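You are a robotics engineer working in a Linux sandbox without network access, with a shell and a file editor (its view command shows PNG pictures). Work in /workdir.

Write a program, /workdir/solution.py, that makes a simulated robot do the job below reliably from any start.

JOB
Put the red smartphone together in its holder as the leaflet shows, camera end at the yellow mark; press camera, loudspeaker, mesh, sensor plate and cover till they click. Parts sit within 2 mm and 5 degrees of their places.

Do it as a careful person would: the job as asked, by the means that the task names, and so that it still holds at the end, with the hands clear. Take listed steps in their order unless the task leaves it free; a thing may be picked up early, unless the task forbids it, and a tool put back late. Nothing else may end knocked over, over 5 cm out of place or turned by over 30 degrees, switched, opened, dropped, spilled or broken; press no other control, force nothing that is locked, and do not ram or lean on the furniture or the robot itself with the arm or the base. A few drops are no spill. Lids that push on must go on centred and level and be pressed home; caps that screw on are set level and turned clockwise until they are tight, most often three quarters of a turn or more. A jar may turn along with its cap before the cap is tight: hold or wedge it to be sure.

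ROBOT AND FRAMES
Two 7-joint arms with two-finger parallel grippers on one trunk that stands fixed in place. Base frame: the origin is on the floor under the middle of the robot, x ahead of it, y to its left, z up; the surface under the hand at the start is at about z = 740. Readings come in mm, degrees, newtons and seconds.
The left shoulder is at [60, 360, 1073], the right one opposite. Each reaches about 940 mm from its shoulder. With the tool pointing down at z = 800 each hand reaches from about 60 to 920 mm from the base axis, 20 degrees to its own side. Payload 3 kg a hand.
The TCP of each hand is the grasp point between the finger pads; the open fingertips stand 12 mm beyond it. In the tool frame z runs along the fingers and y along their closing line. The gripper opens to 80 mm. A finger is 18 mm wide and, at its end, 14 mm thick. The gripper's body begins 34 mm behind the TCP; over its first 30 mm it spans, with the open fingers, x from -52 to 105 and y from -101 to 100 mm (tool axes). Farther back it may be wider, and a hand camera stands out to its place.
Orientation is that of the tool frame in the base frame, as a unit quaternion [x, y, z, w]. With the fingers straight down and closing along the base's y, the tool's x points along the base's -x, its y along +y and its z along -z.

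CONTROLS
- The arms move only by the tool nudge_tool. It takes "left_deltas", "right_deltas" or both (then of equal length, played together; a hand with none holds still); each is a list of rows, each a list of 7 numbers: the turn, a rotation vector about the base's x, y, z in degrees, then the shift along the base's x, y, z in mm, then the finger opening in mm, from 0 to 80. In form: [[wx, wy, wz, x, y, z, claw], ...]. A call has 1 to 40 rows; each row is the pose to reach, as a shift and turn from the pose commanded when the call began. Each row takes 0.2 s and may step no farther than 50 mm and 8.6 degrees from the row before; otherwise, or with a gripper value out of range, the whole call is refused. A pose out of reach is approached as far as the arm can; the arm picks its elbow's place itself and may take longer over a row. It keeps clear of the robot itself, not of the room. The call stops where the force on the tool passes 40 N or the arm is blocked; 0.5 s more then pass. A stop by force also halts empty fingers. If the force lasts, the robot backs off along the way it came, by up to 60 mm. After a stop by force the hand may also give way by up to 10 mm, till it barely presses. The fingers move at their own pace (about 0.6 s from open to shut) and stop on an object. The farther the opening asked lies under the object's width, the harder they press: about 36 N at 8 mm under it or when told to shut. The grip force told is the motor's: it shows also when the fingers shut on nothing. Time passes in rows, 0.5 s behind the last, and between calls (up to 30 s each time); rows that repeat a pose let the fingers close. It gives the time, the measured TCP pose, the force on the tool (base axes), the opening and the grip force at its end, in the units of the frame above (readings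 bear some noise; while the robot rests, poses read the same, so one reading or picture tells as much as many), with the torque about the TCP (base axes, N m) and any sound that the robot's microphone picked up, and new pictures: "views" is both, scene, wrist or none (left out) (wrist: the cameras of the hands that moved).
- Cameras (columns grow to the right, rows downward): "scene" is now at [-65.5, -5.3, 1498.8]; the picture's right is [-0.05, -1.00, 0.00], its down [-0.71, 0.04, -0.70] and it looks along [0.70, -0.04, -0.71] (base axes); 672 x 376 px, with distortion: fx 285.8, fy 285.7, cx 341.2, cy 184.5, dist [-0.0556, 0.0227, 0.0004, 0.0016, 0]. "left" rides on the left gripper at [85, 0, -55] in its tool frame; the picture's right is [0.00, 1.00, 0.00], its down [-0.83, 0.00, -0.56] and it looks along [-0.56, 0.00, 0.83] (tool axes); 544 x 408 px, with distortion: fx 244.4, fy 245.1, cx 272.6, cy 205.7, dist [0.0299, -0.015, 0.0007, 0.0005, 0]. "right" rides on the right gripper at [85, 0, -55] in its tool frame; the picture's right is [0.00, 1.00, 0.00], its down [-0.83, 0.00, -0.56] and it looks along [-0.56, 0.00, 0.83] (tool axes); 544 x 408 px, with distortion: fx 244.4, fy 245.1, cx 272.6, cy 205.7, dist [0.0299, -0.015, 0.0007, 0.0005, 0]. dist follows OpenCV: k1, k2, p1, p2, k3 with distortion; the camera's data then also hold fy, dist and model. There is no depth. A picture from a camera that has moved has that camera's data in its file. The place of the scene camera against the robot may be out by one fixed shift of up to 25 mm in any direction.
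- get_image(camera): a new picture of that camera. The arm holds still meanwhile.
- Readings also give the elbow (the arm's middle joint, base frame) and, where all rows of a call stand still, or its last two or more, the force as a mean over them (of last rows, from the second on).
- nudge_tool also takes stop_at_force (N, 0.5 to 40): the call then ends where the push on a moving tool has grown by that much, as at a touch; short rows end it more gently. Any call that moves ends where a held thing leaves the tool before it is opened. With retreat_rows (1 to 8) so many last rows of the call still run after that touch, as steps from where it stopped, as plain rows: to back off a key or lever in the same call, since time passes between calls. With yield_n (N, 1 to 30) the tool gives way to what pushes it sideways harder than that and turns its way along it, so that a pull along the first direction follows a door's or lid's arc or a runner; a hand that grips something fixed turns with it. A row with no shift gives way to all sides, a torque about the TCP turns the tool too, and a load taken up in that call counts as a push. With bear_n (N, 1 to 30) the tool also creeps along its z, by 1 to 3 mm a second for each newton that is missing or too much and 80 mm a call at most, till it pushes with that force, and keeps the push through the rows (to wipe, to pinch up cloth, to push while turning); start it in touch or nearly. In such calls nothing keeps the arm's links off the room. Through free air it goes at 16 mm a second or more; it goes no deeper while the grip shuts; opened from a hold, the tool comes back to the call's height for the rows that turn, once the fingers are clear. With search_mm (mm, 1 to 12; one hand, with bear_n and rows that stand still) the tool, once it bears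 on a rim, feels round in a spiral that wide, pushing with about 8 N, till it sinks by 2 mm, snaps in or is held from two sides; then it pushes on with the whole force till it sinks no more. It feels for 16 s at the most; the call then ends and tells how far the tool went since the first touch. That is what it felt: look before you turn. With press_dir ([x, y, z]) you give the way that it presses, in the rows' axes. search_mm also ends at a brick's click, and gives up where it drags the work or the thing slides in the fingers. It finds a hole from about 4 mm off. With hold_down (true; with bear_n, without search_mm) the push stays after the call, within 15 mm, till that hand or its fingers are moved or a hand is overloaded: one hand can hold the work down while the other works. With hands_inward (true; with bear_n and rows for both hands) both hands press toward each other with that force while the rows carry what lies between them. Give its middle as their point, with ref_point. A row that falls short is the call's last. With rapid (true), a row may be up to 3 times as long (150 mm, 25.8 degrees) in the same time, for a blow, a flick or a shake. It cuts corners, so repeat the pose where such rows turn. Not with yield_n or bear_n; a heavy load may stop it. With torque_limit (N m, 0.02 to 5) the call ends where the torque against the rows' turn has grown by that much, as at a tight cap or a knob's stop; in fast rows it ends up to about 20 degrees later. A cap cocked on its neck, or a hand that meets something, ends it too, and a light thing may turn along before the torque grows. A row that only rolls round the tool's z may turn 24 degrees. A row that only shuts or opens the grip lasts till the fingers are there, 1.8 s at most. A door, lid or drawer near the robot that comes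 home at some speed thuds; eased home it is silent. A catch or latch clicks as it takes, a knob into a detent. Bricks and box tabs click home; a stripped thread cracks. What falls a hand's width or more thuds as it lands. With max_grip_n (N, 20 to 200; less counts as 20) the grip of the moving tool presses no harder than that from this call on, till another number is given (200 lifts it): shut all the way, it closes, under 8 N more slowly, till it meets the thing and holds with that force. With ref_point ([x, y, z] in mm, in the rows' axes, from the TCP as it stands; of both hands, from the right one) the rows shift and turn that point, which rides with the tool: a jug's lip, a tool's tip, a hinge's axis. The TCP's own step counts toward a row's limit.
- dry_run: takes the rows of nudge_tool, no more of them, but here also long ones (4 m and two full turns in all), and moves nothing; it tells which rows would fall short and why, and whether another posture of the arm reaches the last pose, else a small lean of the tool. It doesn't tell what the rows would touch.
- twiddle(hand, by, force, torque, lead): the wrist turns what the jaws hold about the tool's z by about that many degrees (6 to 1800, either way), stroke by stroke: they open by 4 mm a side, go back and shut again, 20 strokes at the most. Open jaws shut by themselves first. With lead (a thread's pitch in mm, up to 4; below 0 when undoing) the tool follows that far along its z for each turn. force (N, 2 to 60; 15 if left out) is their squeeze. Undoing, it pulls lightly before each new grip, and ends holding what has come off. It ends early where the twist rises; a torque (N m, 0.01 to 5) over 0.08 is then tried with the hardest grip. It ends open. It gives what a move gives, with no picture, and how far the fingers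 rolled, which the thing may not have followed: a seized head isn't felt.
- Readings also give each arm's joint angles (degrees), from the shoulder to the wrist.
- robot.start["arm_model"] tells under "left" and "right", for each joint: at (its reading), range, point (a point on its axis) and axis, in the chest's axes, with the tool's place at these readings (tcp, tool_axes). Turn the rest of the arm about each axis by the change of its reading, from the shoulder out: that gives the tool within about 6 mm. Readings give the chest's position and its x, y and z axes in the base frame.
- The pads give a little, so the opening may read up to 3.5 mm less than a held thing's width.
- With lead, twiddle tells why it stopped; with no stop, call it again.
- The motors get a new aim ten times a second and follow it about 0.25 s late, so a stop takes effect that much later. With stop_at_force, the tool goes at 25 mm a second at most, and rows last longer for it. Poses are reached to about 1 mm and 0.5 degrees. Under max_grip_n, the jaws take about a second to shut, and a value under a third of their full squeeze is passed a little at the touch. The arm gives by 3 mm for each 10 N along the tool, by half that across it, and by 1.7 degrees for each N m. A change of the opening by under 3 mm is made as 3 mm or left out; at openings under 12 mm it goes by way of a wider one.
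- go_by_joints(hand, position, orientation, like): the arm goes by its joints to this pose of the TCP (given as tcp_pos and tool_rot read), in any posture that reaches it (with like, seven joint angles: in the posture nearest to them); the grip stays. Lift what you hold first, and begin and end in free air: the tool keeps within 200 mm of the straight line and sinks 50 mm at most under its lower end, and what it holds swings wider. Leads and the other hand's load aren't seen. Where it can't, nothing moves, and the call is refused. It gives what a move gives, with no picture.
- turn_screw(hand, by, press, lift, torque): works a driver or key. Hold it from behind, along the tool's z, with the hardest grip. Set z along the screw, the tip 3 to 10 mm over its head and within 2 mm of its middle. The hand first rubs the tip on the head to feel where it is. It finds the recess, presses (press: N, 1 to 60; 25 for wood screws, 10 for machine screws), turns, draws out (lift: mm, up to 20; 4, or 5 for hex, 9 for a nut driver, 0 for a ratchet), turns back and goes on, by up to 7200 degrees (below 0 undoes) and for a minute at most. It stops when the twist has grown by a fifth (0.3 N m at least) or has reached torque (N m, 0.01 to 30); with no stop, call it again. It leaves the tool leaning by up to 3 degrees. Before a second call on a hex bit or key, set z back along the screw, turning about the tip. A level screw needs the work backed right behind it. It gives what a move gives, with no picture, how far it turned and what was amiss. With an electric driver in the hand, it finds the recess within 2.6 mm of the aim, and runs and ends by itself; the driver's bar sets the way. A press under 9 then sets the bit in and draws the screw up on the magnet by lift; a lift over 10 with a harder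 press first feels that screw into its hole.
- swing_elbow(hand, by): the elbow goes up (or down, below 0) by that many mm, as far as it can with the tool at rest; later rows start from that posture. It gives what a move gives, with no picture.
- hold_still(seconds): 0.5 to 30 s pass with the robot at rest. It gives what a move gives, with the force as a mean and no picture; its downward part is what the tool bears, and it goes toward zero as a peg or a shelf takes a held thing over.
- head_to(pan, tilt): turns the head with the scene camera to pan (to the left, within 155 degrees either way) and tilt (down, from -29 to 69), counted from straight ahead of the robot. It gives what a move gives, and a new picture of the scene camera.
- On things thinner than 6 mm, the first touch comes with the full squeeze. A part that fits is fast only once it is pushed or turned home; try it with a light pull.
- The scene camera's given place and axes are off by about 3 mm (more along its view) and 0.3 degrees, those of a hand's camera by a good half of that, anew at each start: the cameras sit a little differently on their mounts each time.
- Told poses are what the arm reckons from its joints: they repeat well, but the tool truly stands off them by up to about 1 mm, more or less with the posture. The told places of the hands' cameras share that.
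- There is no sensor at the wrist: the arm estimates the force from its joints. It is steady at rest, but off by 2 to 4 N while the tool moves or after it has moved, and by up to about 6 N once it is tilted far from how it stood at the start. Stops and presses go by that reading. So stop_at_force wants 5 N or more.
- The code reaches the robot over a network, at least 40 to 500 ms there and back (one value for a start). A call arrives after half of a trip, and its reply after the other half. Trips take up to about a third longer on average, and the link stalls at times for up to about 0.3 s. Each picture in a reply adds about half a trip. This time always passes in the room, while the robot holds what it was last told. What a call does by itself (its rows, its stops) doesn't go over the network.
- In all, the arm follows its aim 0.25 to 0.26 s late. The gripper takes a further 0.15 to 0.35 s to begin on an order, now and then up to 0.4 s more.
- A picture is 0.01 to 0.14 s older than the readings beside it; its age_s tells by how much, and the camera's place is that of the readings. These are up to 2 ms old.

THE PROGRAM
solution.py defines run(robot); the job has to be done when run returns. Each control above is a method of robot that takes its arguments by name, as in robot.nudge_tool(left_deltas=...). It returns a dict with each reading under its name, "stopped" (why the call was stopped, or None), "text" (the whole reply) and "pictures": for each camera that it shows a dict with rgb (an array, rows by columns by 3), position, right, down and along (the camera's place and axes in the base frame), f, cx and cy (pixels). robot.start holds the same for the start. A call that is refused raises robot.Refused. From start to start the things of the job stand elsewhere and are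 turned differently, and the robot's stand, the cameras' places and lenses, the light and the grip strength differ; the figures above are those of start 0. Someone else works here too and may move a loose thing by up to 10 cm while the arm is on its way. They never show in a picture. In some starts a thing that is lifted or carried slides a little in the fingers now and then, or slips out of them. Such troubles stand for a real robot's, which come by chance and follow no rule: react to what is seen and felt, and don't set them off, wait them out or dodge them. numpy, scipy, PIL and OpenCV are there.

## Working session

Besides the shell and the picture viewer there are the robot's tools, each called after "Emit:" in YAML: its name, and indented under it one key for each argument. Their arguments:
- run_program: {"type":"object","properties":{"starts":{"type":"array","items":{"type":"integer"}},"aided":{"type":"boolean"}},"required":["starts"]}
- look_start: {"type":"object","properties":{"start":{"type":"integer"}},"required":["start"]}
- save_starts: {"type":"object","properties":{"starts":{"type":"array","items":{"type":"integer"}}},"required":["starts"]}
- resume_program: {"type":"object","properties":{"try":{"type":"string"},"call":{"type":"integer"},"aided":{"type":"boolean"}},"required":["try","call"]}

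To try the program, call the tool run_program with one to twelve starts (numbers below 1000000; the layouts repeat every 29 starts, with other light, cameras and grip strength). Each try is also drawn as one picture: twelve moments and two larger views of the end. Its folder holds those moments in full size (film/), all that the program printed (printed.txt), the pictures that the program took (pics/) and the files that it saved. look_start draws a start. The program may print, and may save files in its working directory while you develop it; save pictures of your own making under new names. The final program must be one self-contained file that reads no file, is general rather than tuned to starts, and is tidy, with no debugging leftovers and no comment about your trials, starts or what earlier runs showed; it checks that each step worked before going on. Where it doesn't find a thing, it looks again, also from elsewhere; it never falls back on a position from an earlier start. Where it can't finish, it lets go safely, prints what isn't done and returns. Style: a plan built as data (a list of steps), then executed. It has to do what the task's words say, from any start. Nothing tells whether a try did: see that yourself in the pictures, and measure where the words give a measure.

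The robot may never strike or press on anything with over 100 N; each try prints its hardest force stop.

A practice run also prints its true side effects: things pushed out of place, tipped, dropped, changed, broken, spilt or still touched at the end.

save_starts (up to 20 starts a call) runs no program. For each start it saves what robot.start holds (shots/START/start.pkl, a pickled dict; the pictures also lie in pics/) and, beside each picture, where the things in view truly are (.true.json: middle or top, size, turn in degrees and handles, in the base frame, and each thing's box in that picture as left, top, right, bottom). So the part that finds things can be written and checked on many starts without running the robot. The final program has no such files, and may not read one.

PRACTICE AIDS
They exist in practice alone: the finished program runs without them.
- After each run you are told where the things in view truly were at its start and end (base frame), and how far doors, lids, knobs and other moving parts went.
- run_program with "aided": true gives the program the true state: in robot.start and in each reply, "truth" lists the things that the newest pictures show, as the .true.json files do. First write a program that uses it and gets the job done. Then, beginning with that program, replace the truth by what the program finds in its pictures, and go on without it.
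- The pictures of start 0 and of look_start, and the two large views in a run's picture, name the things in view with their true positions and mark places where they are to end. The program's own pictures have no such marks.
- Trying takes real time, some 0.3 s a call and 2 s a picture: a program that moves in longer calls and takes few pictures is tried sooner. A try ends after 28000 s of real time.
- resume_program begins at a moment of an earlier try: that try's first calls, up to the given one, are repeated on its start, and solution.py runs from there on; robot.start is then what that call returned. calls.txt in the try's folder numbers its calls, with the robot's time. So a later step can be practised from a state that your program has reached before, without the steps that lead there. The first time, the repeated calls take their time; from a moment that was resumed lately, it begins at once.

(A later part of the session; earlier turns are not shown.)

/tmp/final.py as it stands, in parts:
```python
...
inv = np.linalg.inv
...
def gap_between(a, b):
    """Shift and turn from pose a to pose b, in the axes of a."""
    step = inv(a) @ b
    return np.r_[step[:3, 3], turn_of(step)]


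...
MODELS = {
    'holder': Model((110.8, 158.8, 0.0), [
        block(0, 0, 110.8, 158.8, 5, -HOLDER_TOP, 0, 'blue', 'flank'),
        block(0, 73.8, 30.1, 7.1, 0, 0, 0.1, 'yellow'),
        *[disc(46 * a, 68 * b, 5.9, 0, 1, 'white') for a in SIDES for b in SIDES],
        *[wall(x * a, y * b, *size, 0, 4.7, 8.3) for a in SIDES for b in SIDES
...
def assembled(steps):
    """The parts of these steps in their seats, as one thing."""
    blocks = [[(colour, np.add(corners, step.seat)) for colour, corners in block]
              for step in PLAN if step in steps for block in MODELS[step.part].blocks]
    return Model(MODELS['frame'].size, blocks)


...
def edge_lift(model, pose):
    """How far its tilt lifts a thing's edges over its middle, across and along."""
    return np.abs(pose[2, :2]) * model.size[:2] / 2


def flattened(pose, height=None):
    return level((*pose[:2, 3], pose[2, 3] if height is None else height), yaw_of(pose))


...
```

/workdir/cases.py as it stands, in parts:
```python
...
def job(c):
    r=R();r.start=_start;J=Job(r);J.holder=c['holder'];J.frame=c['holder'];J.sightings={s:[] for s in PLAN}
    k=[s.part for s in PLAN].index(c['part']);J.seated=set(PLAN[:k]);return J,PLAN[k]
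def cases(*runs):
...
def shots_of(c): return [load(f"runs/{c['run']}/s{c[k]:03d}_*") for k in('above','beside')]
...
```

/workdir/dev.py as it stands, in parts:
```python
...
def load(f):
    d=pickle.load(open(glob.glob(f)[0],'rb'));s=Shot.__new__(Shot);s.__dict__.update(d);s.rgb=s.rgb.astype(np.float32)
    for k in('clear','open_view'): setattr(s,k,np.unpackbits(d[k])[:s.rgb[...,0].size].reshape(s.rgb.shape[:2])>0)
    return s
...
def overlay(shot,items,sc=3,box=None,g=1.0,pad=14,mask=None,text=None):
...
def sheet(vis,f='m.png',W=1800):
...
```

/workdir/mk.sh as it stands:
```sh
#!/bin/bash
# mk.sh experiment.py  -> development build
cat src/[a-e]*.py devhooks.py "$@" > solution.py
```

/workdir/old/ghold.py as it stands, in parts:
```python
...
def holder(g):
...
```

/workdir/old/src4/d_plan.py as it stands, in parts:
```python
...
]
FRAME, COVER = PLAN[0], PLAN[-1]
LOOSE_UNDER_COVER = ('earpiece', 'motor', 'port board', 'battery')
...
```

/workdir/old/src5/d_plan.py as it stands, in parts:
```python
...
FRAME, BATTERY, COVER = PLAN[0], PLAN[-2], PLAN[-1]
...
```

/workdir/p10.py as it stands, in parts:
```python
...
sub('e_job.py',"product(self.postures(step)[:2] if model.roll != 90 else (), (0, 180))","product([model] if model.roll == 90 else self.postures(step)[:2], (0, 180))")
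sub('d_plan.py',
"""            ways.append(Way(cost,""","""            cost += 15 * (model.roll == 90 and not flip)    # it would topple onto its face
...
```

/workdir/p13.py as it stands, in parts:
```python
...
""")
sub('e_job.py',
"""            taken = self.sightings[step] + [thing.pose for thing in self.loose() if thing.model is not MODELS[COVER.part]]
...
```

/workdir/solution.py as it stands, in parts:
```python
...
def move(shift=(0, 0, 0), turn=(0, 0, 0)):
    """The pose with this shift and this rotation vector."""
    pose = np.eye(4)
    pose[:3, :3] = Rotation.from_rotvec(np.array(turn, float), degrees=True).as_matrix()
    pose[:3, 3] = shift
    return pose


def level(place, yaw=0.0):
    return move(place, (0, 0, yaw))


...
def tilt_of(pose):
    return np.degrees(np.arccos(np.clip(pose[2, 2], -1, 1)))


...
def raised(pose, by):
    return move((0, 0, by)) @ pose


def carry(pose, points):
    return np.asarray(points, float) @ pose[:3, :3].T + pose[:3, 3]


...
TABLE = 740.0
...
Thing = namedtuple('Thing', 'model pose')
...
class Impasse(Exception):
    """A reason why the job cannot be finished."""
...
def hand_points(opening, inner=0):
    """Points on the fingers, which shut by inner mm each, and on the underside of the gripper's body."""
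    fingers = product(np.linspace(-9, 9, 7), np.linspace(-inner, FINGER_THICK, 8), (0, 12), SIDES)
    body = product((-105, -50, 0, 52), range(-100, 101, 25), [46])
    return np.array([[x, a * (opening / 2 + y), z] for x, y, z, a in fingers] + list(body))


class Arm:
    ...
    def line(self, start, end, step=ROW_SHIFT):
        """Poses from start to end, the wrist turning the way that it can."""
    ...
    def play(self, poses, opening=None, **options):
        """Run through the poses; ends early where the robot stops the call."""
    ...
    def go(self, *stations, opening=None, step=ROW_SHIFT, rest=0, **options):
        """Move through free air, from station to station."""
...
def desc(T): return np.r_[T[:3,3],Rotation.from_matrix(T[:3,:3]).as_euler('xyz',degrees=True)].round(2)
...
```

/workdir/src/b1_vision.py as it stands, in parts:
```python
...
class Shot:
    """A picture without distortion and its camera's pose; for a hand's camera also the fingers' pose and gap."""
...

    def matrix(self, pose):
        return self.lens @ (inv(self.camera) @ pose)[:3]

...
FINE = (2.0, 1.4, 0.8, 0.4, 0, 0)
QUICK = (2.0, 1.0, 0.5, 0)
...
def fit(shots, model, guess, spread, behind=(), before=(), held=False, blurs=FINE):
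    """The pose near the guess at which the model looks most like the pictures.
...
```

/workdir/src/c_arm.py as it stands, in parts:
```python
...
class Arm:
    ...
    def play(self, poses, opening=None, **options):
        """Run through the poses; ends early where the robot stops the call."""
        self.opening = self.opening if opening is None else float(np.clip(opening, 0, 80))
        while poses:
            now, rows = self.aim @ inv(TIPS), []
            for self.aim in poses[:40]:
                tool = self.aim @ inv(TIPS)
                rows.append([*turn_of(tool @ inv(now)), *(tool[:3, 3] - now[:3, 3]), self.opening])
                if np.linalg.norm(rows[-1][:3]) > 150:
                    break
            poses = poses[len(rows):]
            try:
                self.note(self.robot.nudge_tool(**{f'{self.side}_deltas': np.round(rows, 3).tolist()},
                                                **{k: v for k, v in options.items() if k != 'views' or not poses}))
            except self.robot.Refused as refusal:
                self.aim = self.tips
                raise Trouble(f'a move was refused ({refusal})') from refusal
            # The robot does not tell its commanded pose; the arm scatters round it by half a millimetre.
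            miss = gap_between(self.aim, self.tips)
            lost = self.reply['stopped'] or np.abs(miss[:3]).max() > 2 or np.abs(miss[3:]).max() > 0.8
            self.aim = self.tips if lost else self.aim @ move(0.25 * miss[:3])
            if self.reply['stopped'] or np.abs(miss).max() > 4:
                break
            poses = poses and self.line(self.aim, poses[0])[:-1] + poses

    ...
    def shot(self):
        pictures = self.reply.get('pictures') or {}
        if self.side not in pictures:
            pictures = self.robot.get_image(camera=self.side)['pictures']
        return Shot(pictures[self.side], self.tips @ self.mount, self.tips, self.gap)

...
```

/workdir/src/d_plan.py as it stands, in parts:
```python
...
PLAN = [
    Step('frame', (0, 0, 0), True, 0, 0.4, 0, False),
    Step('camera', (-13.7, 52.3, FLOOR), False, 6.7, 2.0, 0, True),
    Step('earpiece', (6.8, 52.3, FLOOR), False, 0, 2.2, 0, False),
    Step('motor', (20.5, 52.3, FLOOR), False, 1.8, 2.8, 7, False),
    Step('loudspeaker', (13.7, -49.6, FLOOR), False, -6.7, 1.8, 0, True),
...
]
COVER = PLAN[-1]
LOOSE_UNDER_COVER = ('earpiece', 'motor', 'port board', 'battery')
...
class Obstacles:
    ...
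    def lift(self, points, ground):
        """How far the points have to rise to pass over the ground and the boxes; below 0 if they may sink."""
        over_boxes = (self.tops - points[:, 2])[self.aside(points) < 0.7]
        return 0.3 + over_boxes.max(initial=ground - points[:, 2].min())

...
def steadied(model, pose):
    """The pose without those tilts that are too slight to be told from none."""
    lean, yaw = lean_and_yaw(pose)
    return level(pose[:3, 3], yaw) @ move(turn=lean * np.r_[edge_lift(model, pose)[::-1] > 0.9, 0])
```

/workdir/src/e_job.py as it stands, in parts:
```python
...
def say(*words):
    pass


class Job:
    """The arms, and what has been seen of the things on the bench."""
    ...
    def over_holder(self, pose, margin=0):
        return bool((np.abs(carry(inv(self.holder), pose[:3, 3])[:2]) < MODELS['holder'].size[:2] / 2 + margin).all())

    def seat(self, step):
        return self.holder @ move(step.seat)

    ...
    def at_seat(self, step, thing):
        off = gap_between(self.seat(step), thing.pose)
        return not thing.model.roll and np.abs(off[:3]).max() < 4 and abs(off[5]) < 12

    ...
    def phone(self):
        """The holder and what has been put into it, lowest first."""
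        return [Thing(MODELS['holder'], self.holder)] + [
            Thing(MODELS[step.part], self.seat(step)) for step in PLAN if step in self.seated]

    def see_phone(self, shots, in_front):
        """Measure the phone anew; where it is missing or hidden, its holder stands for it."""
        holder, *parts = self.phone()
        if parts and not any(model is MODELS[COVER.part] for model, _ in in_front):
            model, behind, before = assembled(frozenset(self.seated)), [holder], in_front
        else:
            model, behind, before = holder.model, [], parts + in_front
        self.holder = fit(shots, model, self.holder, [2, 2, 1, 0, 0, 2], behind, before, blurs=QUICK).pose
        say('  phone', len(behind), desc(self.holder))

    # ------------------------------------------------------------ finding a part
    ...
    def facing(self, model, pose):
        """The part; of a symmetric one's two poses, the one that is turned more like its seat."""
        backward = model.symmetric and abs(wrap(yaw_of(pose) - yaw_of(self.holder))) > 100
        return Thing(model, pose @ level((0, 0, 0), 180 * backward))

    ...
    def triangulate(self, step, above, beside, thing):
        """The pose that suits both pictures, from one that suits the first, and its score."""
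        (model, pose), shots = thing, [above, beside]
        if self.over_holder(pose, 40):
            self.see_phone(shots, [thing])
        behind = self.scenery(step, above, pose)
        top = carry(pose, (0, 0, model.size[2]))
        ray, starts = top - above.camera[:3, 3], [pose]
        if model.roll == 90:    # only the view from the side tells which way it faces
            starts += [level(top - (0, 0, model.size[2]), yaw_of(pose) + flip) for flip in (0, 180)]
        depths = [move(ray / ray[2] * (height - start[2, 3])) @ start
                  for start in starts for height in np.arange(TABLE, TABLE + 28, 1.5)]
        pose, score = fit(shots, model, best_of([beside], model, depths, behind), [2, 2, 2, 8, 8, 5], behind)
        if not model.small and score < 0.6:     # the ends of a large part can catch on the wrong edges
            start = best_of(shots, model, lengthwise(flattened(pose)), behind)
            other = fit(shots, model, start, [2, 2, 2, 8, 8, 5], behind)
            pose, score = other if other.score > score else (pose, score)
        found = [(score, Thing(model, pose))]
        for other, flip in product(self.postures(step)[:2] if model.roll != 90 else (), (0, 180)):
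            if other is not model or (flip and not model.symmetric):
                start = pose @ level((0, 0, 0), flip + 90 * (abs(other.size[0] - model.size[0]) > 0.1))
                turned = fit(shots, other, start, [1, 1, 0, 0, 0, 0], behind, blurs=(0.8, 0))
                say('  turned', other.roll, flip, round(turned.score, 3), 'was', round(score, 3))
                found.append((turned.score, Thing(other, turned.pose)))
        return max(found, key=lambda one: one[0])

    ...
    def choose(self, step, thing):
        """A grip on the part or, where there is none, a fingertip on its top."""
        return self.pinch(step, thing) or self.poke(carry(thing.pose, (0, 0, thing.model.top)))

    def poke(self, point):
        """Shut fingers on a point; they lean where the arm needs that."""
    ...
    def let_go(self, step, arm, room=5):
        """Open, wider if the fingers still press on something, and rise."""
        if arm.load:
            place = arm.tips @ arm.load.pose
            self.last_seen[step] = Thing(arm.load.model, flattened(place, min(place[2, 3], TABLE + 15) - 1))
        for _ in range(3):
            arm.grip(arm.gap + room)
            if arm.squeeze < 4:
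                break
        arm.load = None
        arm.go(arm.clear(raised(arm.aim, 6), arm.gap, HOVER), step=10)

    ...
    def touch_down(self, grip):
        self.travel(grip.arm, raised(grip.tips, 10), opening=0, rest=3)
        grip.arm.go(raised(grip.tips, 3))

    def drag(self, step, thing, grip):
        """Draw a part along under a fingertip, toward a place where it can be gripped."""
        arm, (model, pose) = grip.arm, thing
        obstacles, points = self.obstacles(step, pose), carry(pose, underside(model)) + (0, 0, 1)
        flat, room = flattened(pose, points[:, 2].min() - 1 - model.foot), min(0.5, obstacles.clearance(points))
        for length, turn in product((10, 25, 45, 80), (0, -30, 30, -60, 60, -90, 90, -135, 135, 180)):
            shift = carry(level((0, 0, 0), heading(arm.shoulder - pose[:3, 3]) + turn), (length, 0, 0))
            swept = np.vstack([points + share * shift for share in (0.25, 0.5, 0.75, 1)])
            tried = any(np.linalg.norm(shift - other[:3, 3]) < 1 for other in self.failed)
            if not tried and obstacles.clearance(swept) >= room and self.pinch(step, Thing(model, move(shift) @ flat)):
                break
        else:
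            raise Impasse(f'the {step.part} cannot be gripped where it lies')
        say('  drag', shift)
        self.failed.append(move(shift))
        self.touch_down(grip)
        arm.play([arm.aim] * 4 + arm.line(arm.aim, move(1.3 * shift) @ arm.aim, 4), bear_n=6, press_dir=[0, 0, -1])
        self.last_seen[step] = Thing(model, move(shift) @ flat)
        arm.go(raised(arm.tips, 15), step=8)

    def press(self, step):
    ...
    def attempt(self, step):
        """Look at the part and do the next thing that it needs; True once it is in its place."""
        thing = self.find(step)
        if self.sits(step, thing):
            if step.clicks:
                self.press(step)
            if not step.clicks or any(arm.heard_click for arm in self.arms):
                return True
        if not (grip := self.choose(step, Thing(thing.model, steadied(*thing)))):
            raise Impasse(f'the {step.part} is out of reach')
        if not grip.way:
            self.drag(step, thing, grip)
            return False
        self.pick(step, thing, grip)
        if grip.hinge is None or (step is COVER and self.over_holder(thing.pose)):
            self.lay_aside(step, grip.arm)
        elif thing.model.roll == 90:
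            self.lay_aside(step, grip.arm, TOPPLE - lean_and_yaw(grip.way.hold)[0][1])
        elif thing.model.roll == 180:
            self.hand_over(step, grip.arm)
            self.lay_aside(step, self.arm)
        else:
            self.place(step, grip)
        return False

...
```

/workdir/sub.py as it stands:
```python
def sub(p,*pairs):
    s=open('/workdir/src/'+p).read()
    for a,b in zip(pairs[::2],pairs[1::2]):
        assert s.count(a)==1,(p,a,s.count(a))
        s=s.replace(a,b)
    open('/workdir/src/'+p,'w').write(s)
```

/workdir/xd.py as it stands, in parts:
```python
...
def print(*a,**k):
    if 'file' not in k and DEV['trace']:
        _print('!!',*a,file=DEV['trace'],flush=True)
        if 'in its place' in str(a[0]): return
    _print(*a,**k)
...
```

```bash
cd /workdir && cat > t35.py <<'E'
from cases import *
import copy
C=[c for c in cases(*sys.argv[2:]) if c['seen'] and c['roll']==0 and c['seen'][0]==0]
def registered(J,shot,thing,spread):
    holder,*parts=J.phone()
    if parts and thing.model is not MODELS['cover']: model,behind,before=assembled(frozenset(J.seated)),[holder],[thing]
    else: model,behind,before=holder.model,[],parts+[thing]
    p=fit([shot],model,J.holder,spread,behind,before,blurs=QUICK).pose
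    s=copy.copy(shot);d=J.holder@inv(p);s.camera=d@shot.camera;s.tips=d@shot.tips;return s
out=[]
for c in C:
    J,step=job(c);m=MODELS[c['part']];pose=c['seen'][1]
    if not J.at_seat(step,J.facing(m,flattened(pose,J.seat(step)[2,3]))): continue
    try: shots=shots_of(c)
    except Exception: continue
    thing=J.facing(m,c['pose']);seat=J.seat(step);res=[(gap_between(seat,thing.pose),c['score'],edge_lift(*thing).sum())]
    for spread in([2,2,2,0,0,2],[2,2,2,1,1,2]):
        ss=[registered(J,s,thing,spread) for s in shots]
        f=fit(ss,m,thing.pose,[2,2,2,8,8,5],J.phone());res.append((gap_between(seat,f.pose),f.score,edge_lift(m,f.pose).sum()))
    out.append((c['run'],c['above'],c['part'],c['truth'],res))
pickle.dump(out,open(sys.argv[1],'wb'))
E
(timeout 570 python t35.py r1.pkl 032 030 &  timeout 570 python t35.py r2.pkl 029 027; wait); cat > t36.py <<'E'
import pickle,numpy as np,sys
np.set_printoptions(precision=2,suppress=True,linewidth=200)
O=sum((pickle.load(open(f,'rb')) for f in sys.argv[1:]),[])
for part in dict.fromkeys(o[2] for o in O):
    G=[o for o in O if o[2]==part and o[3][2]<=1 and abs(o[3][1]+90)<4]
    print(part,len(G))
    for k in range(len(O[0][4])):
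        a=np.array([[*o[4][k][0],o[4][k][0][2]+o[4][k][2],o[4][k][1]] for o in G]);print('   ',k,'mean',a.mean(0),'sd',a.std(0),'maxproud',a[:,6].max().round(2),'maxxy',np.abs(a[:,:2]).max().round(2))
for o in O:
    if o[3][2]>1: print(o[0],o[1],o[2],o[3][2],[(r[0][:2].round(1).tolist(),round(float(r[0][2]+r[2]),1),round(float(r[1]),2)) for r in o[4]])
E
python t36.py r1.pkl r2.pkl
```

```text
Traceback (most recent call last):
  File "/workdir/t36.py", line 3, in <module>
    O=sum((pickle.load(open(f,'rb')) for f in sys.argv[1:]),[])
  File "/workdir/t36.py", line 3, in <genexpr>
    O=sum((pickle.load(open(f,'rb')) for f in sys.argv[1:]),[])
                       ~~~~^^^^^^^^
FileNotFoundError: [Errno 2] No such file or directory: 'r2.pkl'
```

```bash
cd /workdir && python t36.py r1.pkl
```

```text
frame 9
    0 mean [ 0.04 -0.02  0.22  0.   -0.02  0.02  0.34  0.81] sd [0.19 0.34 0.06 0.09 0.07 0.18 0.09 0.03] maxproud 0.49 maxxy 0.53
    1 mean [ 0.04 -0.06  0.26 -0.05 -0.04  0.02  0.39  0.83] sd [0.19 0.35 0.05 0.09 0.09 0.18 0.09 0.02] maxproud 0.54 maxxy 0.57
    2 mean [ 0.05 -0.08  0.31  0.08 -0.04  0.02  0.44  0.83] sd [0.2  0.35 0.06 0.03 0.1  0.18 0.07 0.02] maxproud 0.61 maxxy 0.59
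camera 9
    0 mean [0.04 0.08 1.29 0.39 0.1  0.32 1.5  0.77] sd [0.26 0.29 0.43 1.   0.58 0.69 0.38 0.09] maxproud 1.92 maxxy 0.6
    1 mean [0.06 0.01 1.47 0.38 0.04 0.34 1.58 0.81] sd [0.2  0.29 0.11 0.88 0.14 0.67 0.15 0.03] maxproud 1.87 maxxy 0.47
    2 mean [0.09 0.01 1.47 0.36 0.08 0.31 1.57 0.81] sd [0.21 0.29 0.06 0.82 0.07 0.65 0.08 0.04] maxproud 1.73 maxxy 0.45
earpiece 13
    0 mean [ 0.04  0.13 -0.11  0.83  0.69  0.24  0.14  0.81] sd [0.35 0.29 0.3  1.03 1.31 1.11 0.35 0.04] maxproud 0.77 maxxy 0.57
    1 mean [ 0.02  0.01 -0.11  0.61  0.62  0.35  0.12  0.82] sd [0.36 0.29 0.22 1.06 1.2  1.06 0.31 0.05] maxproud 0.81 maxxy 0.66
    2 mean [ 0.12 -0.05 -0.03  0.41  0.58  0.3   0.17  0.82] sd [0.42 0.26 0.31 0.99 1.13 1.1  0.37 0.06] maxproud 1.13 maxxy 1.04
motor 14
    0 mean [-0.06  0.02 -0.13  0.17  0.94  0.16  0.08  0.69] sd [0.24 0.39 0.27 1.25 0.84 1.19 0.34 0.08] maxproud 0.63 maxxy 0.68
    1 mean [-0.11 -0.08 -0.01 -0.09  0.65  0.28  0.16  0.68] sd [0.23 0.37 0.16 1.11 0.83 1.25 0.15 0.07] maxproud 0.4 maxxy 0.79
    2 mean [-0.07 -0.05  0.13 -0.07  0.29  0.36  0.32  0.69] sd [0.23 0.4  0.28 1.12 0.96 1.28 0.28 0.08] maxproud 1.05 maxxy 0.74
loudspeaker 9
    0 mean [ 0.09  0.05  0.79  0.6  -0.19 -0.1   1.09  0.69] sd [0.31 0.18 0.17 1.18 0.75 0.59 0.15 0.03] maxproud 1.42 maxxy 0.7
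    1 mean [ 0.    0.09  0.86  0.59 -0.08 -0.06  1.09  0.71] sd [0.23 0.16 0.1  1.1  0.33 0.6  0.08 0.05] maxproud 1.2 maxxy 0.54
    2 mean [-0.03  0.08  0.89  0.65 -0.15 -0.05  1.13  0.71] sd [0.24 0.16 0.14 1.19 0.34 0.6  0.09 0.05] maxproud 1.34 maxxy 0.54
mesh 9
    0 mean [-0.02 -0.08  1.05  1.53 -0.8   0.38  1.38  0.77] sd [0.24 0.24 0.33 3.95 0.76 0.6  0.42 0.05] maxproud 2.01 maxxy 0.57
    1 mean [-0.01  0.02  1.15  2.67 -0.93  0.12  1.53  0.79] sd [0.17 0.21 0.12 3.67 0.86 0.45 0.16 0.04] maxproud 1.86 maxxy 0.44
    2 mean [-0.06  0.01  1.17  2.62 -1.02  0.12  1.56  0.79] sd [0.18 0.21 0.1  3.87 0.82 0.45 0.18 0.04] maxproud 1.94 maxxy 0.47
port board 14
    0 mean [-0.08 -0.12  0.14 -0.09  0.41  0.25  0.35  0.72] sd [0.29 0.16 0.17 0.57 0.72 0.45 0.19 0.05] maxproud 0.7 maxxy 0.56
    1 mean [-0.21 -0.14  0.26 -0.21  0.59  0.24  0.51  0.72] sd [0.43 0.16 0.49 0.62 0.88 0.49 0.48 0.04] maxproud 1.68 maxxy 1.27
    2 mean [-0.04 -0.17  0.29 -0.7   0.09  0.27  0.55  0.72] sd [0.52 0.18 0.36 0.6  0.78 0.62 0.38 0.05] maxproud 1.44 maxxy 1.28
main board 9
    0 mean [-0.1   0.08  0.11 -0.23 -0.14  0.02  0.35  0.64] sd [0.2  0.38 0.37 0.74 0.24 0.45 0.37 0.05] maxproud 0.89 maxxy 0.86
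    1 mean [-0.09  0.09  0.08 -0.27 -0.03  0.09  0.31  0.65] sd [0.19 0.23 0.11 0.79 0.23 0.41 0.16 0.04] maxproud 0.53 maxxy 0.44
    2 mean [-0.09  0.12  0.03 -0.37 -0.2   0.09  0.29  0.65] sd [0.19 0.22 0.09 0.82 0.19 0.4  0.17 0.04] maxproud 0.5 maxxy 0.39
sensor plate 10
    0 mean [-0.03 -0.07  1.35 -0.11  0.37 -0.08  1.76  0.78] sd [0.35 0.95 1.02 0.95 0.6  0.36 1.11 0.09] maxproud 4.61 maxxy 2.23
    1 mean [-0.01 -0.01  1.25 -0.03  0.39 -0.09  1.51  0.83] sd [0.29 0.27 0.11 0.39 0.32 0.33 0.11 0.03] maxproud 1.63 maxxy 0.77
    2 mean [-0.04  0.05  1.16 -0.09  0.28 -0.08  1.37  0.83] sd [0.28 0.28 0.09 0.39 0.26 0.31 0.1  0.03] maxproud 1.5 maxxy 0.73
battery 14
    0 mean [-0.02 -0.15  0.04  0.18  0.06  0.08  0.21  0.47] sd [0.19 0.29 0.14 0.19 0.12 0.16 0.15 0.08] maxproud 0.57 maxxy 0.67
    1 mean [ 0.   -0.16  0.04  0.19  0.06  0.07  0.18  0.49] sd [0.18 0.21 0.07 0.14 0.1  0.17 0.07 0.06] maxproud 0.3 maxxy 0.45
    2 mean [ 0.01 -0.14  0.1   0.07 -0.21  0.04  0.29  0.51] sd [0.18 0.21 0.1  0.2  0.14 0.17 0.12 0.05] maxproud 0.5 maxxy 0.44
cover 9
    0 mean [ 0.08 -0.3   0.91  0.23  0.17  0.06  1.25  0.69] sd [0.32 0.28 0.15 0.15 0.07 0.19 0.26 0.04] maxproud 1.46 maxxy 0.77
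    1 mean [ 0.09 -0.25  0.91  0.19  0.13  0.05  1.2   0.69] sd [0.31 0.24 0.15 0.14 0.07 0.18 0.23 0.04] maxproud 1.41 maxxy 0.75
    2 mean [ 0.09 -0.26  0.98  0.32  0.11  0.05  1.41  0.69] sd [0.23 0.24 0.12 0.06 0.19 0.18 0.07 0.04] maxproud 1.49 maxxy 0.65
030_start64 127 battery 2 [([-0.8, -0.3], 1.9, 0.5), ([-0.8, -0.4], 1.9, 0.5), ([-0.8, -0.4], 1.8, 0.51)]
030_start67 156 port board 6 [([0.5, -3.2], 1.9, 0.8), ([0.8, -3.1], 2.3, 0.79), ([0.8, -3.1], 2.4, 0.79)]
032_start107 30 earpiece 11 [([-2.8, -0.1], 2.2, 0.59), ([-2.7, -0.0], 2.0, 0.76), ([-2.7, -0.0], 2.0, 0.76)]
032_start107 86 motor 13 [([-1.3, 1.9], -0.8, 0.16), ([-1.7, 0.4], -0.2, 0.02), ([-1.2, 0.5], 0.3, 0.01)]
032_start107 97 motor 13 [([-3.7, 0.5], 2.2, 0.42), ([-3.8, 0.2], 2.4, 0.4), ([-3.0, 0.5], 2.5, 0.42)]
032_start107 99 motor 13 [([-3.4, 0.6], 2.3, 0.63), ([-3.1, 0.2], 2.0, 0.65), ([-3.0, 0.2], 3.0, 0.63)]
032_start107 101 motor 13 [([-3.2, 0.5], 2.0, 0.35), ([-3.2, 0.1], 2.5, 0.42), ([-2.5, 0.6], 2.4, 0.46)]
032_start107 113 motor 13 [([-2.2, 0.9], 0.8, 0.45), ([-2.6, 0.1], 1.8, 0.43), ([-2.4, 0.4], 2.5, 0.41)]
032_start107 116 motor 12 [([-2.9, 0.1], 2.0, 0.38), ([-2.9, -0.2], 2.5, 0.44), ([-2.2, 0.3], 2.3, 0.45)]
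032_start107 128 motor 12 [([-2.7, 1.7], 0.8, 0.52), ([-2.5, -0.6], 2.9, 0.7), ([-2.5, -0.3], 2.6, 0.72)]
032_start107 132 motor 12 [([-2.8, 0.0], 2.3, 0.45), ([-2.7, -0.1], 2.3, 0.44), ([-2.3, 0.4], 2.4, 0.46)]
032_start107 135 motor 12 [([-2.8, -0.0], 2.1, 0.43), ([-2.9, -0.4], 2.8, 0.42), ([-2.2, 0.2], 2.4, 0.46)]
032_start107 138 motor 12 [([-2.0, 0.1], 1.2, 0.46), ([-2.7, -1.0], 2.8, 0.45), ([-2.3, -1.0], 2.8, 0.48)]
032_start107 142 motor 12 [([-2.1, -0.3], 1.8, 0.43), ([-2.7, -1.1], 2.9, 0.43), ([-2.2, -1.0], 2.7, 0.45)]
```

```bash
cd /workdir && grep -n "^ROUGH\|^FINE\|^QUICK" src/*.py; cat > t37.py <<'E'
from cases import *
import copy
O=pickle.load(open('r1.pkl','rb'))
B=[o for o in O if o[2]=='port board' and o[3][2]<=1]
for o in B: print(o[0],o[1],[(r[0][:3].round(1).tolist(),round(float(r[0][2]+r[2]),1),round(float(r[1]),2)) for r in o[4][:2]])
o=max(B,key=lambda o:o[4][1][0][2])
c=[c for c in cases(o[0]) if c['above']==o[1]][0]
J,step=job(c);m=MODELS[c['part']];shots=shots_of(c);thing=J.facing(m,c['pose'])
vis=[]
for s in shots:
    holder,*parts=J.phone();model=assembled(frozenset(J.seated))
    for blurs in (QUICK,FINE):
        f=fit([s],model,J.holder,[2,2,2,0,0,2],[holder],[thing],blurs=blurs);print(gap_between(J.holder,f.pose),f.score)
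    vis.append(overlay(s,[(model,f.pose)],sc=2,pad=15))
sheet(vis)
E
python t37.py
```

```text
src/b1_vision.py:182:ROUGH = (5.0, 4.0, 3.0, 2.0, 1.4, 0.8, 0, 0)
src/b1_vision.py:183:FINE = (2.0, 1.4, 0.8, 0.4, 0, 0)
src/b1_vision.py:184:QUICK = (2.0, 1.0, 0.5, 0)
030_start64 83 [([-0.2, -0.5, 0.1], 0.2, 0.68), ([-0.0, -0.4, 0.1], 0.4, 0.66)]
030_start67 160 [([-0.0, -0.1, 0.0], 0.1, 0.75), ([0.0, -0.0, 0.1], 0.3, 0.74)]
030_start72 78 [([-0.6, -0.1, 0.3], 0.7, 0.76), ([-0.5, -0.0, 0.3], 0.7, 0.78)]
030_start77 69 [([0.0, 0.2, 0.0], 0.2, 0.72), ([0.0, 0.1, 0.0], 0.3, 0.7)]
032_start103 57 [([0.1, -0.1, -0.0], 0.3, 0.75), ([0.2, 0.0, 0.1], 0.4, 0.75)]
032_start103 81 [([0.4, 0.0, 0.2], 0.6, 0.76), ([0.1, 0.0, -0.1], 0.3, 0.76)]
032_start107 58 [([-0.5, -0.2, 0.2], 0.3, 0.59), ([-0.4, -0.0, 0.2], 0.2, 0.69)]
032_start107 147 [([-0.5, -0.3, 0.5], 0.6, 0.66), ([-1.3, -0.4, 1.4], 1.6, 0.62)]
032_start112 54 [([-0.2, -0.1, -0.0], 0.2, 0.76), ([-0.1, -0.1, 0.1], 0.2, 0.74)]
032_start112 78 [([-0.2, -0.1, 0.1], 0.3, 0.77), ([-0.3, -0.2, -0.0], 0.1, 0.73)]
032_start113 72 [([0.3, -0.3, 0.1], 0.4, 0.75), ([0.4, -0.3, 0.2], 0.4, 0.76)]
032_start113 96 [([0.1, 0.1, 0.4], 0.6, 0.72), ([-0.7, -0.2, 1.4], 1.7, 0.66)]
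032_start114 77 [([0.1, -0.1, 0.1], 0.2, 0.72), ([0.2, -0.1, 0.1], 0.3, 0.73)]
032_start114 101 [([0.0, -0.2, -0.0], 0.3, 0.74), ([-0.4, -0.2, -0.3], 0.3, 0.74)]
032_start115 54 [([0.7, -0.3, -0.9], -0.4, 0.75), ([-0.0, -0.0, 0.4], 0.6, 0.76)]
032_start115 78 [([-0.3, 0.0, 0.5], 0.8, 0.71), ([-1.1, -0.2, 1.1], 1.3, 0.73)]
[ 0.26  0.1  -0.39  0.    0.    0.3 ] -0.0021174194262132406
[ 0.25  0.08 -0.39  0.    0.    0.28] -0.0011706903077159936
[-0.34  0.08  0.28  0.    0.   -0.21] 0.19078682431192395
[-0.32  0.1   0.29  0.    0.   -0.23] 0.19131885277389005
```

```bash
cd /workdir && for f in $(grep -l "slipped in the fingers" runs/*/trace.txt); do n=$(grep -B1 "slipped in the fingers" $f | grep -o "^#[0-9]*" | head -1); d=$(dirname $f); echo $d; grep -A2 "^$n " $d/log.txt | sed 's/[a-z]* joints allow a turn about the tool.s z of: \[[^]]*\]//; s/real=[^ ]* //; s/array(\[[^]]*\])//; s/nudge_tool//; s/; the commanded.*//' | cut -c1-170; done
```

```text
runs/032_start107
#25  left t=81.4 (15, ) {'views': 'wrist'} at [746.6, 69.9, 775.3] F [0.5, -0.9, 0.4] w 53.7 20.2 
#26  left t=83.5 (5, ) {} at [746.6, 70.0, 775.4] F [0.5, -0.7, 0.2] w 53.7 20.8 
#27  left t=85.8 (12, ) {'stop_at_force': 6} at [747.6, 69.7, 767.4] F [2.0, 0.2, 0.5] w 53.7 20.2  | stopped in row 7 (left hand): the force on the tool changed by as mu
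```

```bash
cd /workdir && cat > e1.py <<'E'
from sub import sub
sub('e_job.py',
'''    def see_phone(self, shots, in_front):
        """Measure the phone anew; where it is missing or hidden, its holder stands for it."""
''','''    def phone_pose(self, shots, in_front):
        """The phone as these pictures show it; where it is missing or hidden, its holder stands for it."""
''',
'''        self.holder = fit(shots, model, self.holder, [2, 2, 1, 0, 0, 2], behind, before, blurs=QUICK).pose
        say('  phone', len(behind), desc(self.holder))
''','''        return fit(shots, model, self.holder, [2, 2, 1, 0, 0, 2], behind, before, blurs=QUICK).pose

    def see_phone(self, shots, in_front):
        self.holder = self.phone_pose(shots, in_front)
        say('  phone', 0, desc(self.holder))
''',
'''        (model, pose), shots = thing, [above, beside]
        if self.over_holder(pose, 40):
            self.see_phone(shots, [thing])
''','''        model, pose = thing
        if self.over_holder(pose, 40):
            self.see_phone([above, beside], [thing])
        if self.over_holder(pose):      # the two pictures have to agree on the phone
            above, beside = (shot.moved(self.holder @ inv(self.phone_pose([shot], [thing]))) for shot in (above, beside))
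        shots = [above, beside]
''',
'''        if arm.load:
            arm.grip(0)
            with suppress(Trouble):
                if tilt_of(arm.aim) > 45:
                    arm.go(flattened(arm.aim))
                if arm.gap > 2:
''','''        if arm.load:
            with suppress(Trouble):
                if tilt_of(arm.aim) > 45:
                    arm.go(flattened(arm.aim))
                if arm.gap > 2 and arm.squeeze > 4:
''',
'''    def drag(self, step, thing, grip):
        """Draw a part along under a fingertip, toward a place where it can be gripped."""
''','''    def stroke(self, grip, motion):
        """Draw a part along under a fingertip."""
        arm = grip.arm
        self.failed.append(motion)
        self.touch_down(grip)
        arm.play([arm.aim] * 4 + arm.line(arm.aim, motion @ arm.aim, 4), bear_n=6, press_dir=[0, 0, -1])
        arm.go(raised(arm.tips, 15), step=8)

    def coax(self, step, thing):
        """Stroke a part that rides on the rim of its pocket toward the pocket's middle, and a little beyond."""
        obstacles, seat = self.obstacles(step, thing.pose), self.seat(step)
        grips = [self.poke(carry(thing.pose, (x, 0, thing.model.top))) for x in (0, -6, 6)]
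        if not any(grips):
            raise Impasse(f'the {step.part} is too far away to be eased in')
        grip = min(filter(None, grips), key=lambda grip: obstacles.lift(carry(grip.tips, hand_points(0)), TABLE) > -0.5)
        off = gap_between(seat, flattened(thing.pose))
        say('  coax', off, desc(inv(seat) @ grip.tips))
        self.stroke(grip, seat @ move(-0.5 * off[:3] * (1, 1, 0)) @ inv(flattened(thing.pose, seat[2, 3])))
        self.last_seen[step] = Thing(thing.model, seat)

    def drag(self, step, thing, grip):
        """Stroke a part toward a place where it can be gripped."""
''',
'''        self.failed.append(move(shift))
        self.touch_down(grip)
        arm.play([arm.aim] * 4 + arm.line(arm.aim, move(1.3 * shift) @ arm.aim, 4), bear_n=6, press_dir=[0, 0, -1])
        self.last_seen[step] = Thing(model, move(shift) @ flat)
        arm.go(raised(arm.tips, 15), step=8)
''','''        self.stroke(grip, move(1.3 * shift))
        self.last_seen[step] = Thing(model, move(shift) @ flat)
''',
'''np.linalg.norm(shift - other[:3, 3]) < 1''','''np.linalg.norm(1.3 * shift - other[:3, 3]) < 1''',
'''        if not (grip := self.choose(step, Thing(thing.model, steadied(*thing)))):
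''','''        hemmed_in = self.seated.intersection(PLAN[PLAN.index(step):])
        if self.at_seat(step, thing) and step not in (FRAME, COVER) and (hemmed_in or len(self.failed) % 2 == 0):
            self.coax(step, thing)
            return False
        if not (grip := self.choose(step, Thing(thing.model, steadied(*thing)))):
''')
sub('d_plan.py','COVER = PLAN[-1]','FRAME, COVER = PLAN[0], PLAN[-1]')
sub('b1_vision.py','''    def matrix(self, pose):
''','''    def moved(self, by):
        return Shot(self.picture, by @ self.camera, by @ self.tips, self.gap)

    def matrix(self, pose):
''')
E
python e1.py
cat > xh.py <<'E'

# ---- fault injection: every inner part is first let go beside its place
FAULT={'done':set(),'rng':None,'shift':None,'blind':set()}
_place=Job.place
_seat=Job.seat
def place(self,step,grip):
    if FAULT['rng'] is None: FAULT['rng']=np.random.default_rng(int(abs(self.robot.start['left_tcp_pos'][0]*1000+self.robot.start['right_tcp_pos'][1]*10)));FAULT['late']=FAULT['rng'].random()<0.5;print('late',FAULT['late'])
    if step not in FAULT['done'] and step not in (FRAME,COVER):
        FAULT['done'].add(step);r=FAULT['rng'];a=r.uniform(0,2*np.pi)
        if step.part in('earpiece','motor'): a=r.choice([0,np.pi,np.pi/2])+r.normal()*0.3
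        FAULT['shift']=(step,level((2.8*np.cos(a),2.8*np.sin(a),1.2),r.normal()*3));say('OFFSET',desc(FAULT['shift'][1]))
        if FAULT['late'] and step.part in ('earpiece','motor','port board'): FAULT['blind'].add(step)
    try: _place(self,step,grip)
    finally: FAULT['shift']=None
    self.last_seen[step]=Thing(MODELS[step.part],self.seat(step))
def seat(self,step):
    s=FAULT['shift'];return _seat(self,step)@s[1] if s and s[0] is step else _seat(self,step)
_sits=Job.sits
def sits(self,step,thing):
    r=_sits(self,step,thing)
    if step in FAULT['blind']: FAULT['blind'].remove(step);say('BLIND',r);return True
    return r
Job.place=place;Job.seat=seat;Job.sits=sits
E
./mk.sh xd.py xh.py; python -c "import ast;ast.parse(open('solution.py').read())"
```

```text
(no output)
```

Emit:
run_program:
  starts: [107,102,105,110]
  aided: true

```text
start 107: the program ran to its end; ended at 830 s after 294 calls; force stops 0; side effects: none; picture: runs/033_start107/film.png
truly, at the start (base frame, mm): compact phone frame middle [794.0, 274.0, 752.0], turned -104.0 degrees; earpiece middle [703.0, -141.0, 752.0], turned -85.0 degrees; vibration motor middle [653.0, -143.0, 752.0], turned -91.0 degrees; charging port board middle [755.0, -140.0, 752.0], turned -91.0 degrees; small main board middle [860.0, -136.0, 752.0], turned -86.0 degrees; compact battery middle [842.0, -55.0, 753.0], turned -90.0 degrees; twin camera middle [768.0, -57.0, 753.0], turned -92.0 degrees; loudspeaker middle [712.0, -59.0, 752.0], turned -85.0 degrees; slotted speaker mesh middle [656.0, -61.0, 751.0], turned -88.0 degrees; fingerprint sensor plate middle [807.0, -138.0, 750.0], turned -90.0 degrees; compact back cover middle [830.0, 161.0, 748.0], turned 92.0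 degrees; new small screen middle [640.0, -270.0, 752.0], turned -90.0 degrees; parts mat middle [728.0, -270.0, 745.0], turned -90.0 degrees; parts mat middle [753.0, -100.0, 745.0], turned -88.0 degrees; keypad middle [712.0, -405.0, 762.0], turned -90.0 degrees; front cover middle [738.0, -405.0, 760.0], turned -90.0 degrees
truly, at the end (base frame, mm): compact phone frame middle [748.0, 70.0, 754.0], turned -90.0 degrees; compact back cover middle [748.0, 70.0, 759.0], turned -90.0 degrees; keypad middle [712.0, -405.0, 762.0], turned -90.0 degrees; new small screen middle [640.0, -270.0, 752.0], turned -90.0 degrees; front cover middle [738.0, -405.0, 760.0], turned -90.0 degrees; cracked small screen middle [764.0, -405.0, 760.0], turned -90.0 degrees; red scrap tray middle [738.0, -535.0, 751.0], turned -90.0 degrees; parts mat middle [728.0, -270.0, 745.0], turned -90.0 degrees; parts mat middle [781.0, 231.0, 745.0], turned -106.0 degrees
late False
frame: the left arm stopped in row 13 (left hand): the held thing left the tool; trying again
calls 294 real 642

start 102: the program ran to its end; ended at 911 s after 333 calls; force stops 1, the hardest at 43 N; side effects: none; picture: runs/033_start102/film.png
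truly, at the start (base frame, mm): compact phone frame middle [728.0, 289.0, 752.0], turned -88.0 degrees; earpiece middle [686.0, -123.0, 752.0], turned -90.0 degrees; vibration motor middle [636.0, -120.0, 752.0], turned -96.0 degrees; charging port board middle [738.0, -126.0, 752.0], turned -96.0 degrees; small main board middle [844.0, -131.0, 752.0], turned -91.0 degrees; compact battery middle [833.0, -49.0, 753.0], turned -95.0 degrees; twin camera middle [759.0, -45.0, 753.0], turned -97.0 degrees; loudspeaker middle [703.0, -41.0, 752.0], turned -90.0 degrees; slotted speaker mesh middle [647.0, -38.0, 751.0], turned -93.0 degrees; fingerprint sensor plate middle [790.0, -128.0, 750.0], turned -95.0 degrees; compact back cover middle [602.0, 128.0, 745.0], turned -13.0 degrees; new small screen middle [640.0, -270.0, 752.0], turned -90.0 degrees; parts mat middle [728.0, -270.0, 745.0], turned -90.0 degrees; parts mat middle [740.0, -86.0, 745.0], turned -93.0 degrees; parts mat middle [728.0, 245.0, 745.0], turned -90.0 degrees; keypad middle [712.0, -405.0, 762.0], turned -90.0 degrees
truly, at the end (base frame, mm): compact phone frame middle [748.0, 70.0, 754.0], turned -90.0 degrees; earpiece middle [799.0, 62.0, 758.0], turned -90.0 degrees; vibration motor middle [799.0, 49.0, 758.0], turned -90.0 degrees; charging port board middle [738.0, -126.0, 752.0], turned -96.0 degrees; small main board middle [844.0, -131.0, 752.0], turned -91.0 degrees; compact battery middle [833.0, -49.0, 753.0], turned -95.0 degrees; twin camera middle [800.0, 83.0, 759.0], turned -89.0 degrees; loudspeaker middle [698.0, 56.0, 758.0], turned -90.0 degrees; slotted speaker mesh middle [681.0, 66.0, 754.0], turned -90.0 degrees; fingerprint sensor plate middle [790.0,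 -128.0, 750.0], turned -95.0 degrees; compact back cover middle [596.0, 130.0, 745.0], turned -17.0 degrees; keypad middle [712.0, -405.0, 762.0], turned -90.0 degrees; new small screen middle [640.0, -270.0, 752.0], turned -90.0 degrees; front cover middle [738.0, -405.0, 760.0], turned -90.0 degrees; cracked small screen middle [764.0, -405.0, 760.0], turned -90.0 degrees; red scrap tray middle [738.0, -535.0, 751.0], turned -90.0 degrees
late False
mesh: the right arm fell short; trying again
mesh: the right arm fell short; trying again
mesh: the right arm fell short; trying again
mesh: the right arm fell short; trying again
Stopped: the mesh could not be seated. Not done: mesh, port board, main board, sensor plate, battery, cover.
calls 333 real 776

start 105: the program ran to its end; ended at 771 s after 306 calls; force stops 0; side effects: none; picture: runs/033_start105/film.png
truly, at the start (base frame, mm): compact phone frame middle [736.0, 266.0, 752.0], turned -91.0 degrees; earpiece middle [639.0, -134.0, 752.0], turned -83.0 degrees; vibration motor middle [589.0, -138.0, 752.0], turned -89.0 degrees; charging port board middle [691.0, -130.0, 752.0], turned -89.0 degrees; small main board middle [796.0, -122.0, 752.0], turned -84.0 degrees; compact battery middle [774.0, -42.0, 753.0], turned -88.0 degrees; twin camera middle [700.0, -47.0, 753.0], turned -90.0 degrees; loudspeaker middle [644.0, -51.0, 752.0], turned -83.0 degrees; slotted speaker mesh middle [589.0, -56.0, 751.0], turned -86.0 degrees; fingerprint sensor plate middle [742.0, -126.0, 750.0], turned -88.0 degrees; compact back cover middle [582.0, 108.0, 745.0], turned 33.0 degrees; parts mat middle [733.0, 222.0, 745.0], turned -93.0 degrees; new small screen middle [640.0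, -270.0, 752.0], turned -90.0 degrees; parts mat middle [728.0, -270.0, 745.0], turned -90.0 degrees; parts mat middle [688.0, -90.0, 745.0], turned -86.0 degrees; keypad middle [712.0, -405.0, 762.0], turned -90.0 degrees
truly, at the end (base frame, mm): compact phone frame middle [748.0, 70.0, 754.0], turned -90.0 degrees; compact back cover middle [748.0, 70.0, 759.0], turned -90.0 degrees; keypad middle [712.0, -405.0, 762.0], turned -90.0 degrees; new small screen middle [640.0, -270.0, 752.0], turned -90.0 degrees; front cover middle [738.0, -405.0, 760.0], turned -90.0 degrees; cracked small screen middle [764.0, -405.0, 760.0], turned -90.0 degrees; red scrap tray middle [738.0, -535.0, 751.0], turned -90.0 degrees; parts mat middle [728.0, -270.0, 745.0], turned -90.0 degrees; parts mat middle [733.0, 222.0, 745.0], turned -93.0 degrees
late False
calls 306 real 609

start 110: the program ran to its end; ended at 710 s after 292 calls; force stops 0; side effects: none; picture: runs/033_start110/film.png
truly, at the start (base frame, mm): compact phone frame middle [787.0, 164.0, 752.0], turned -87.0 degrees; earpiece middle [700.0, -241.0, 752.0], turned -89.0 degrees; vibration motor middle [650.0, -240.0, 752.0], turned -95.0 degrees; charging port board middle [752.0, -242.0, 752.0], turned -95.0 degrees; small main board middle [858.0, -245.0, 752.0], turned -90.0 degrees; compact battery middle [844.0, -163.0, 753.0], turned -94.0 degrees; twin camera middle [770.0, -161.0, 753.0], turned -96.0 degrees; loudspeaker middle [714.0, -159.0, 752.0], turned -89.0 degrees; slotted speaker mesh middle [658.0, -158.0, 751.0], turned -92.0 degrees; fingerprint sensor plate middle [804.0, -244.0, 750.0], turned -94.0 degrees; compact back cover middle [675.0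, 106.0, 746.0], turned -172.0 degrees; new small screen middle [640.0, -370.0, 752.0], turned -90.0 degrees; parts mat middle [788.0, 120.0, 745.0], turned -89.0 degrees; parts mat middle [728.0, -370.0, 745.0], turned -90.0 degrees; parts mat middle [753.0, -202.0, 745.0], turned -92.0 degrees
truly, at the end (base frame, mm): compact phone frame middle [748.0, -30.0, 754.0], turned -90.0 degrees; small main board middle [780.0, -31.0, 757.0], turned -90.0 degrees; compact battery middle [738.0, -31.0, 758.0], turned -90.0 degrees; twin camera middle [801.0, -17.0, 759.0], turned -90.0 degrees; compact back cover middle [748.0, -30.0, 759.0], turned -90.0 degrees; new small screen middle [640.0, -370.0, 752.0], turned -90.0 degrees; keypad middle [712.0, -505.0, 762.0], turned -90.0 degrees; parts mat middle [728.0, -370.0, 745.0], turned -90.0 degrees; front cover middle [738.0, -505.0, 760.0], turned -90.0 degrees; cracked small screen middle [764.0, -505.0, 760.0], turned -90.0 degrees; red scrap tray middle [738.0, -635.0, 751.0], turned -90.0 degrees; parts mat middle [753.0, -202.0, 745.0], turned -92.0 degrees
late True
calls 292 real 547
```

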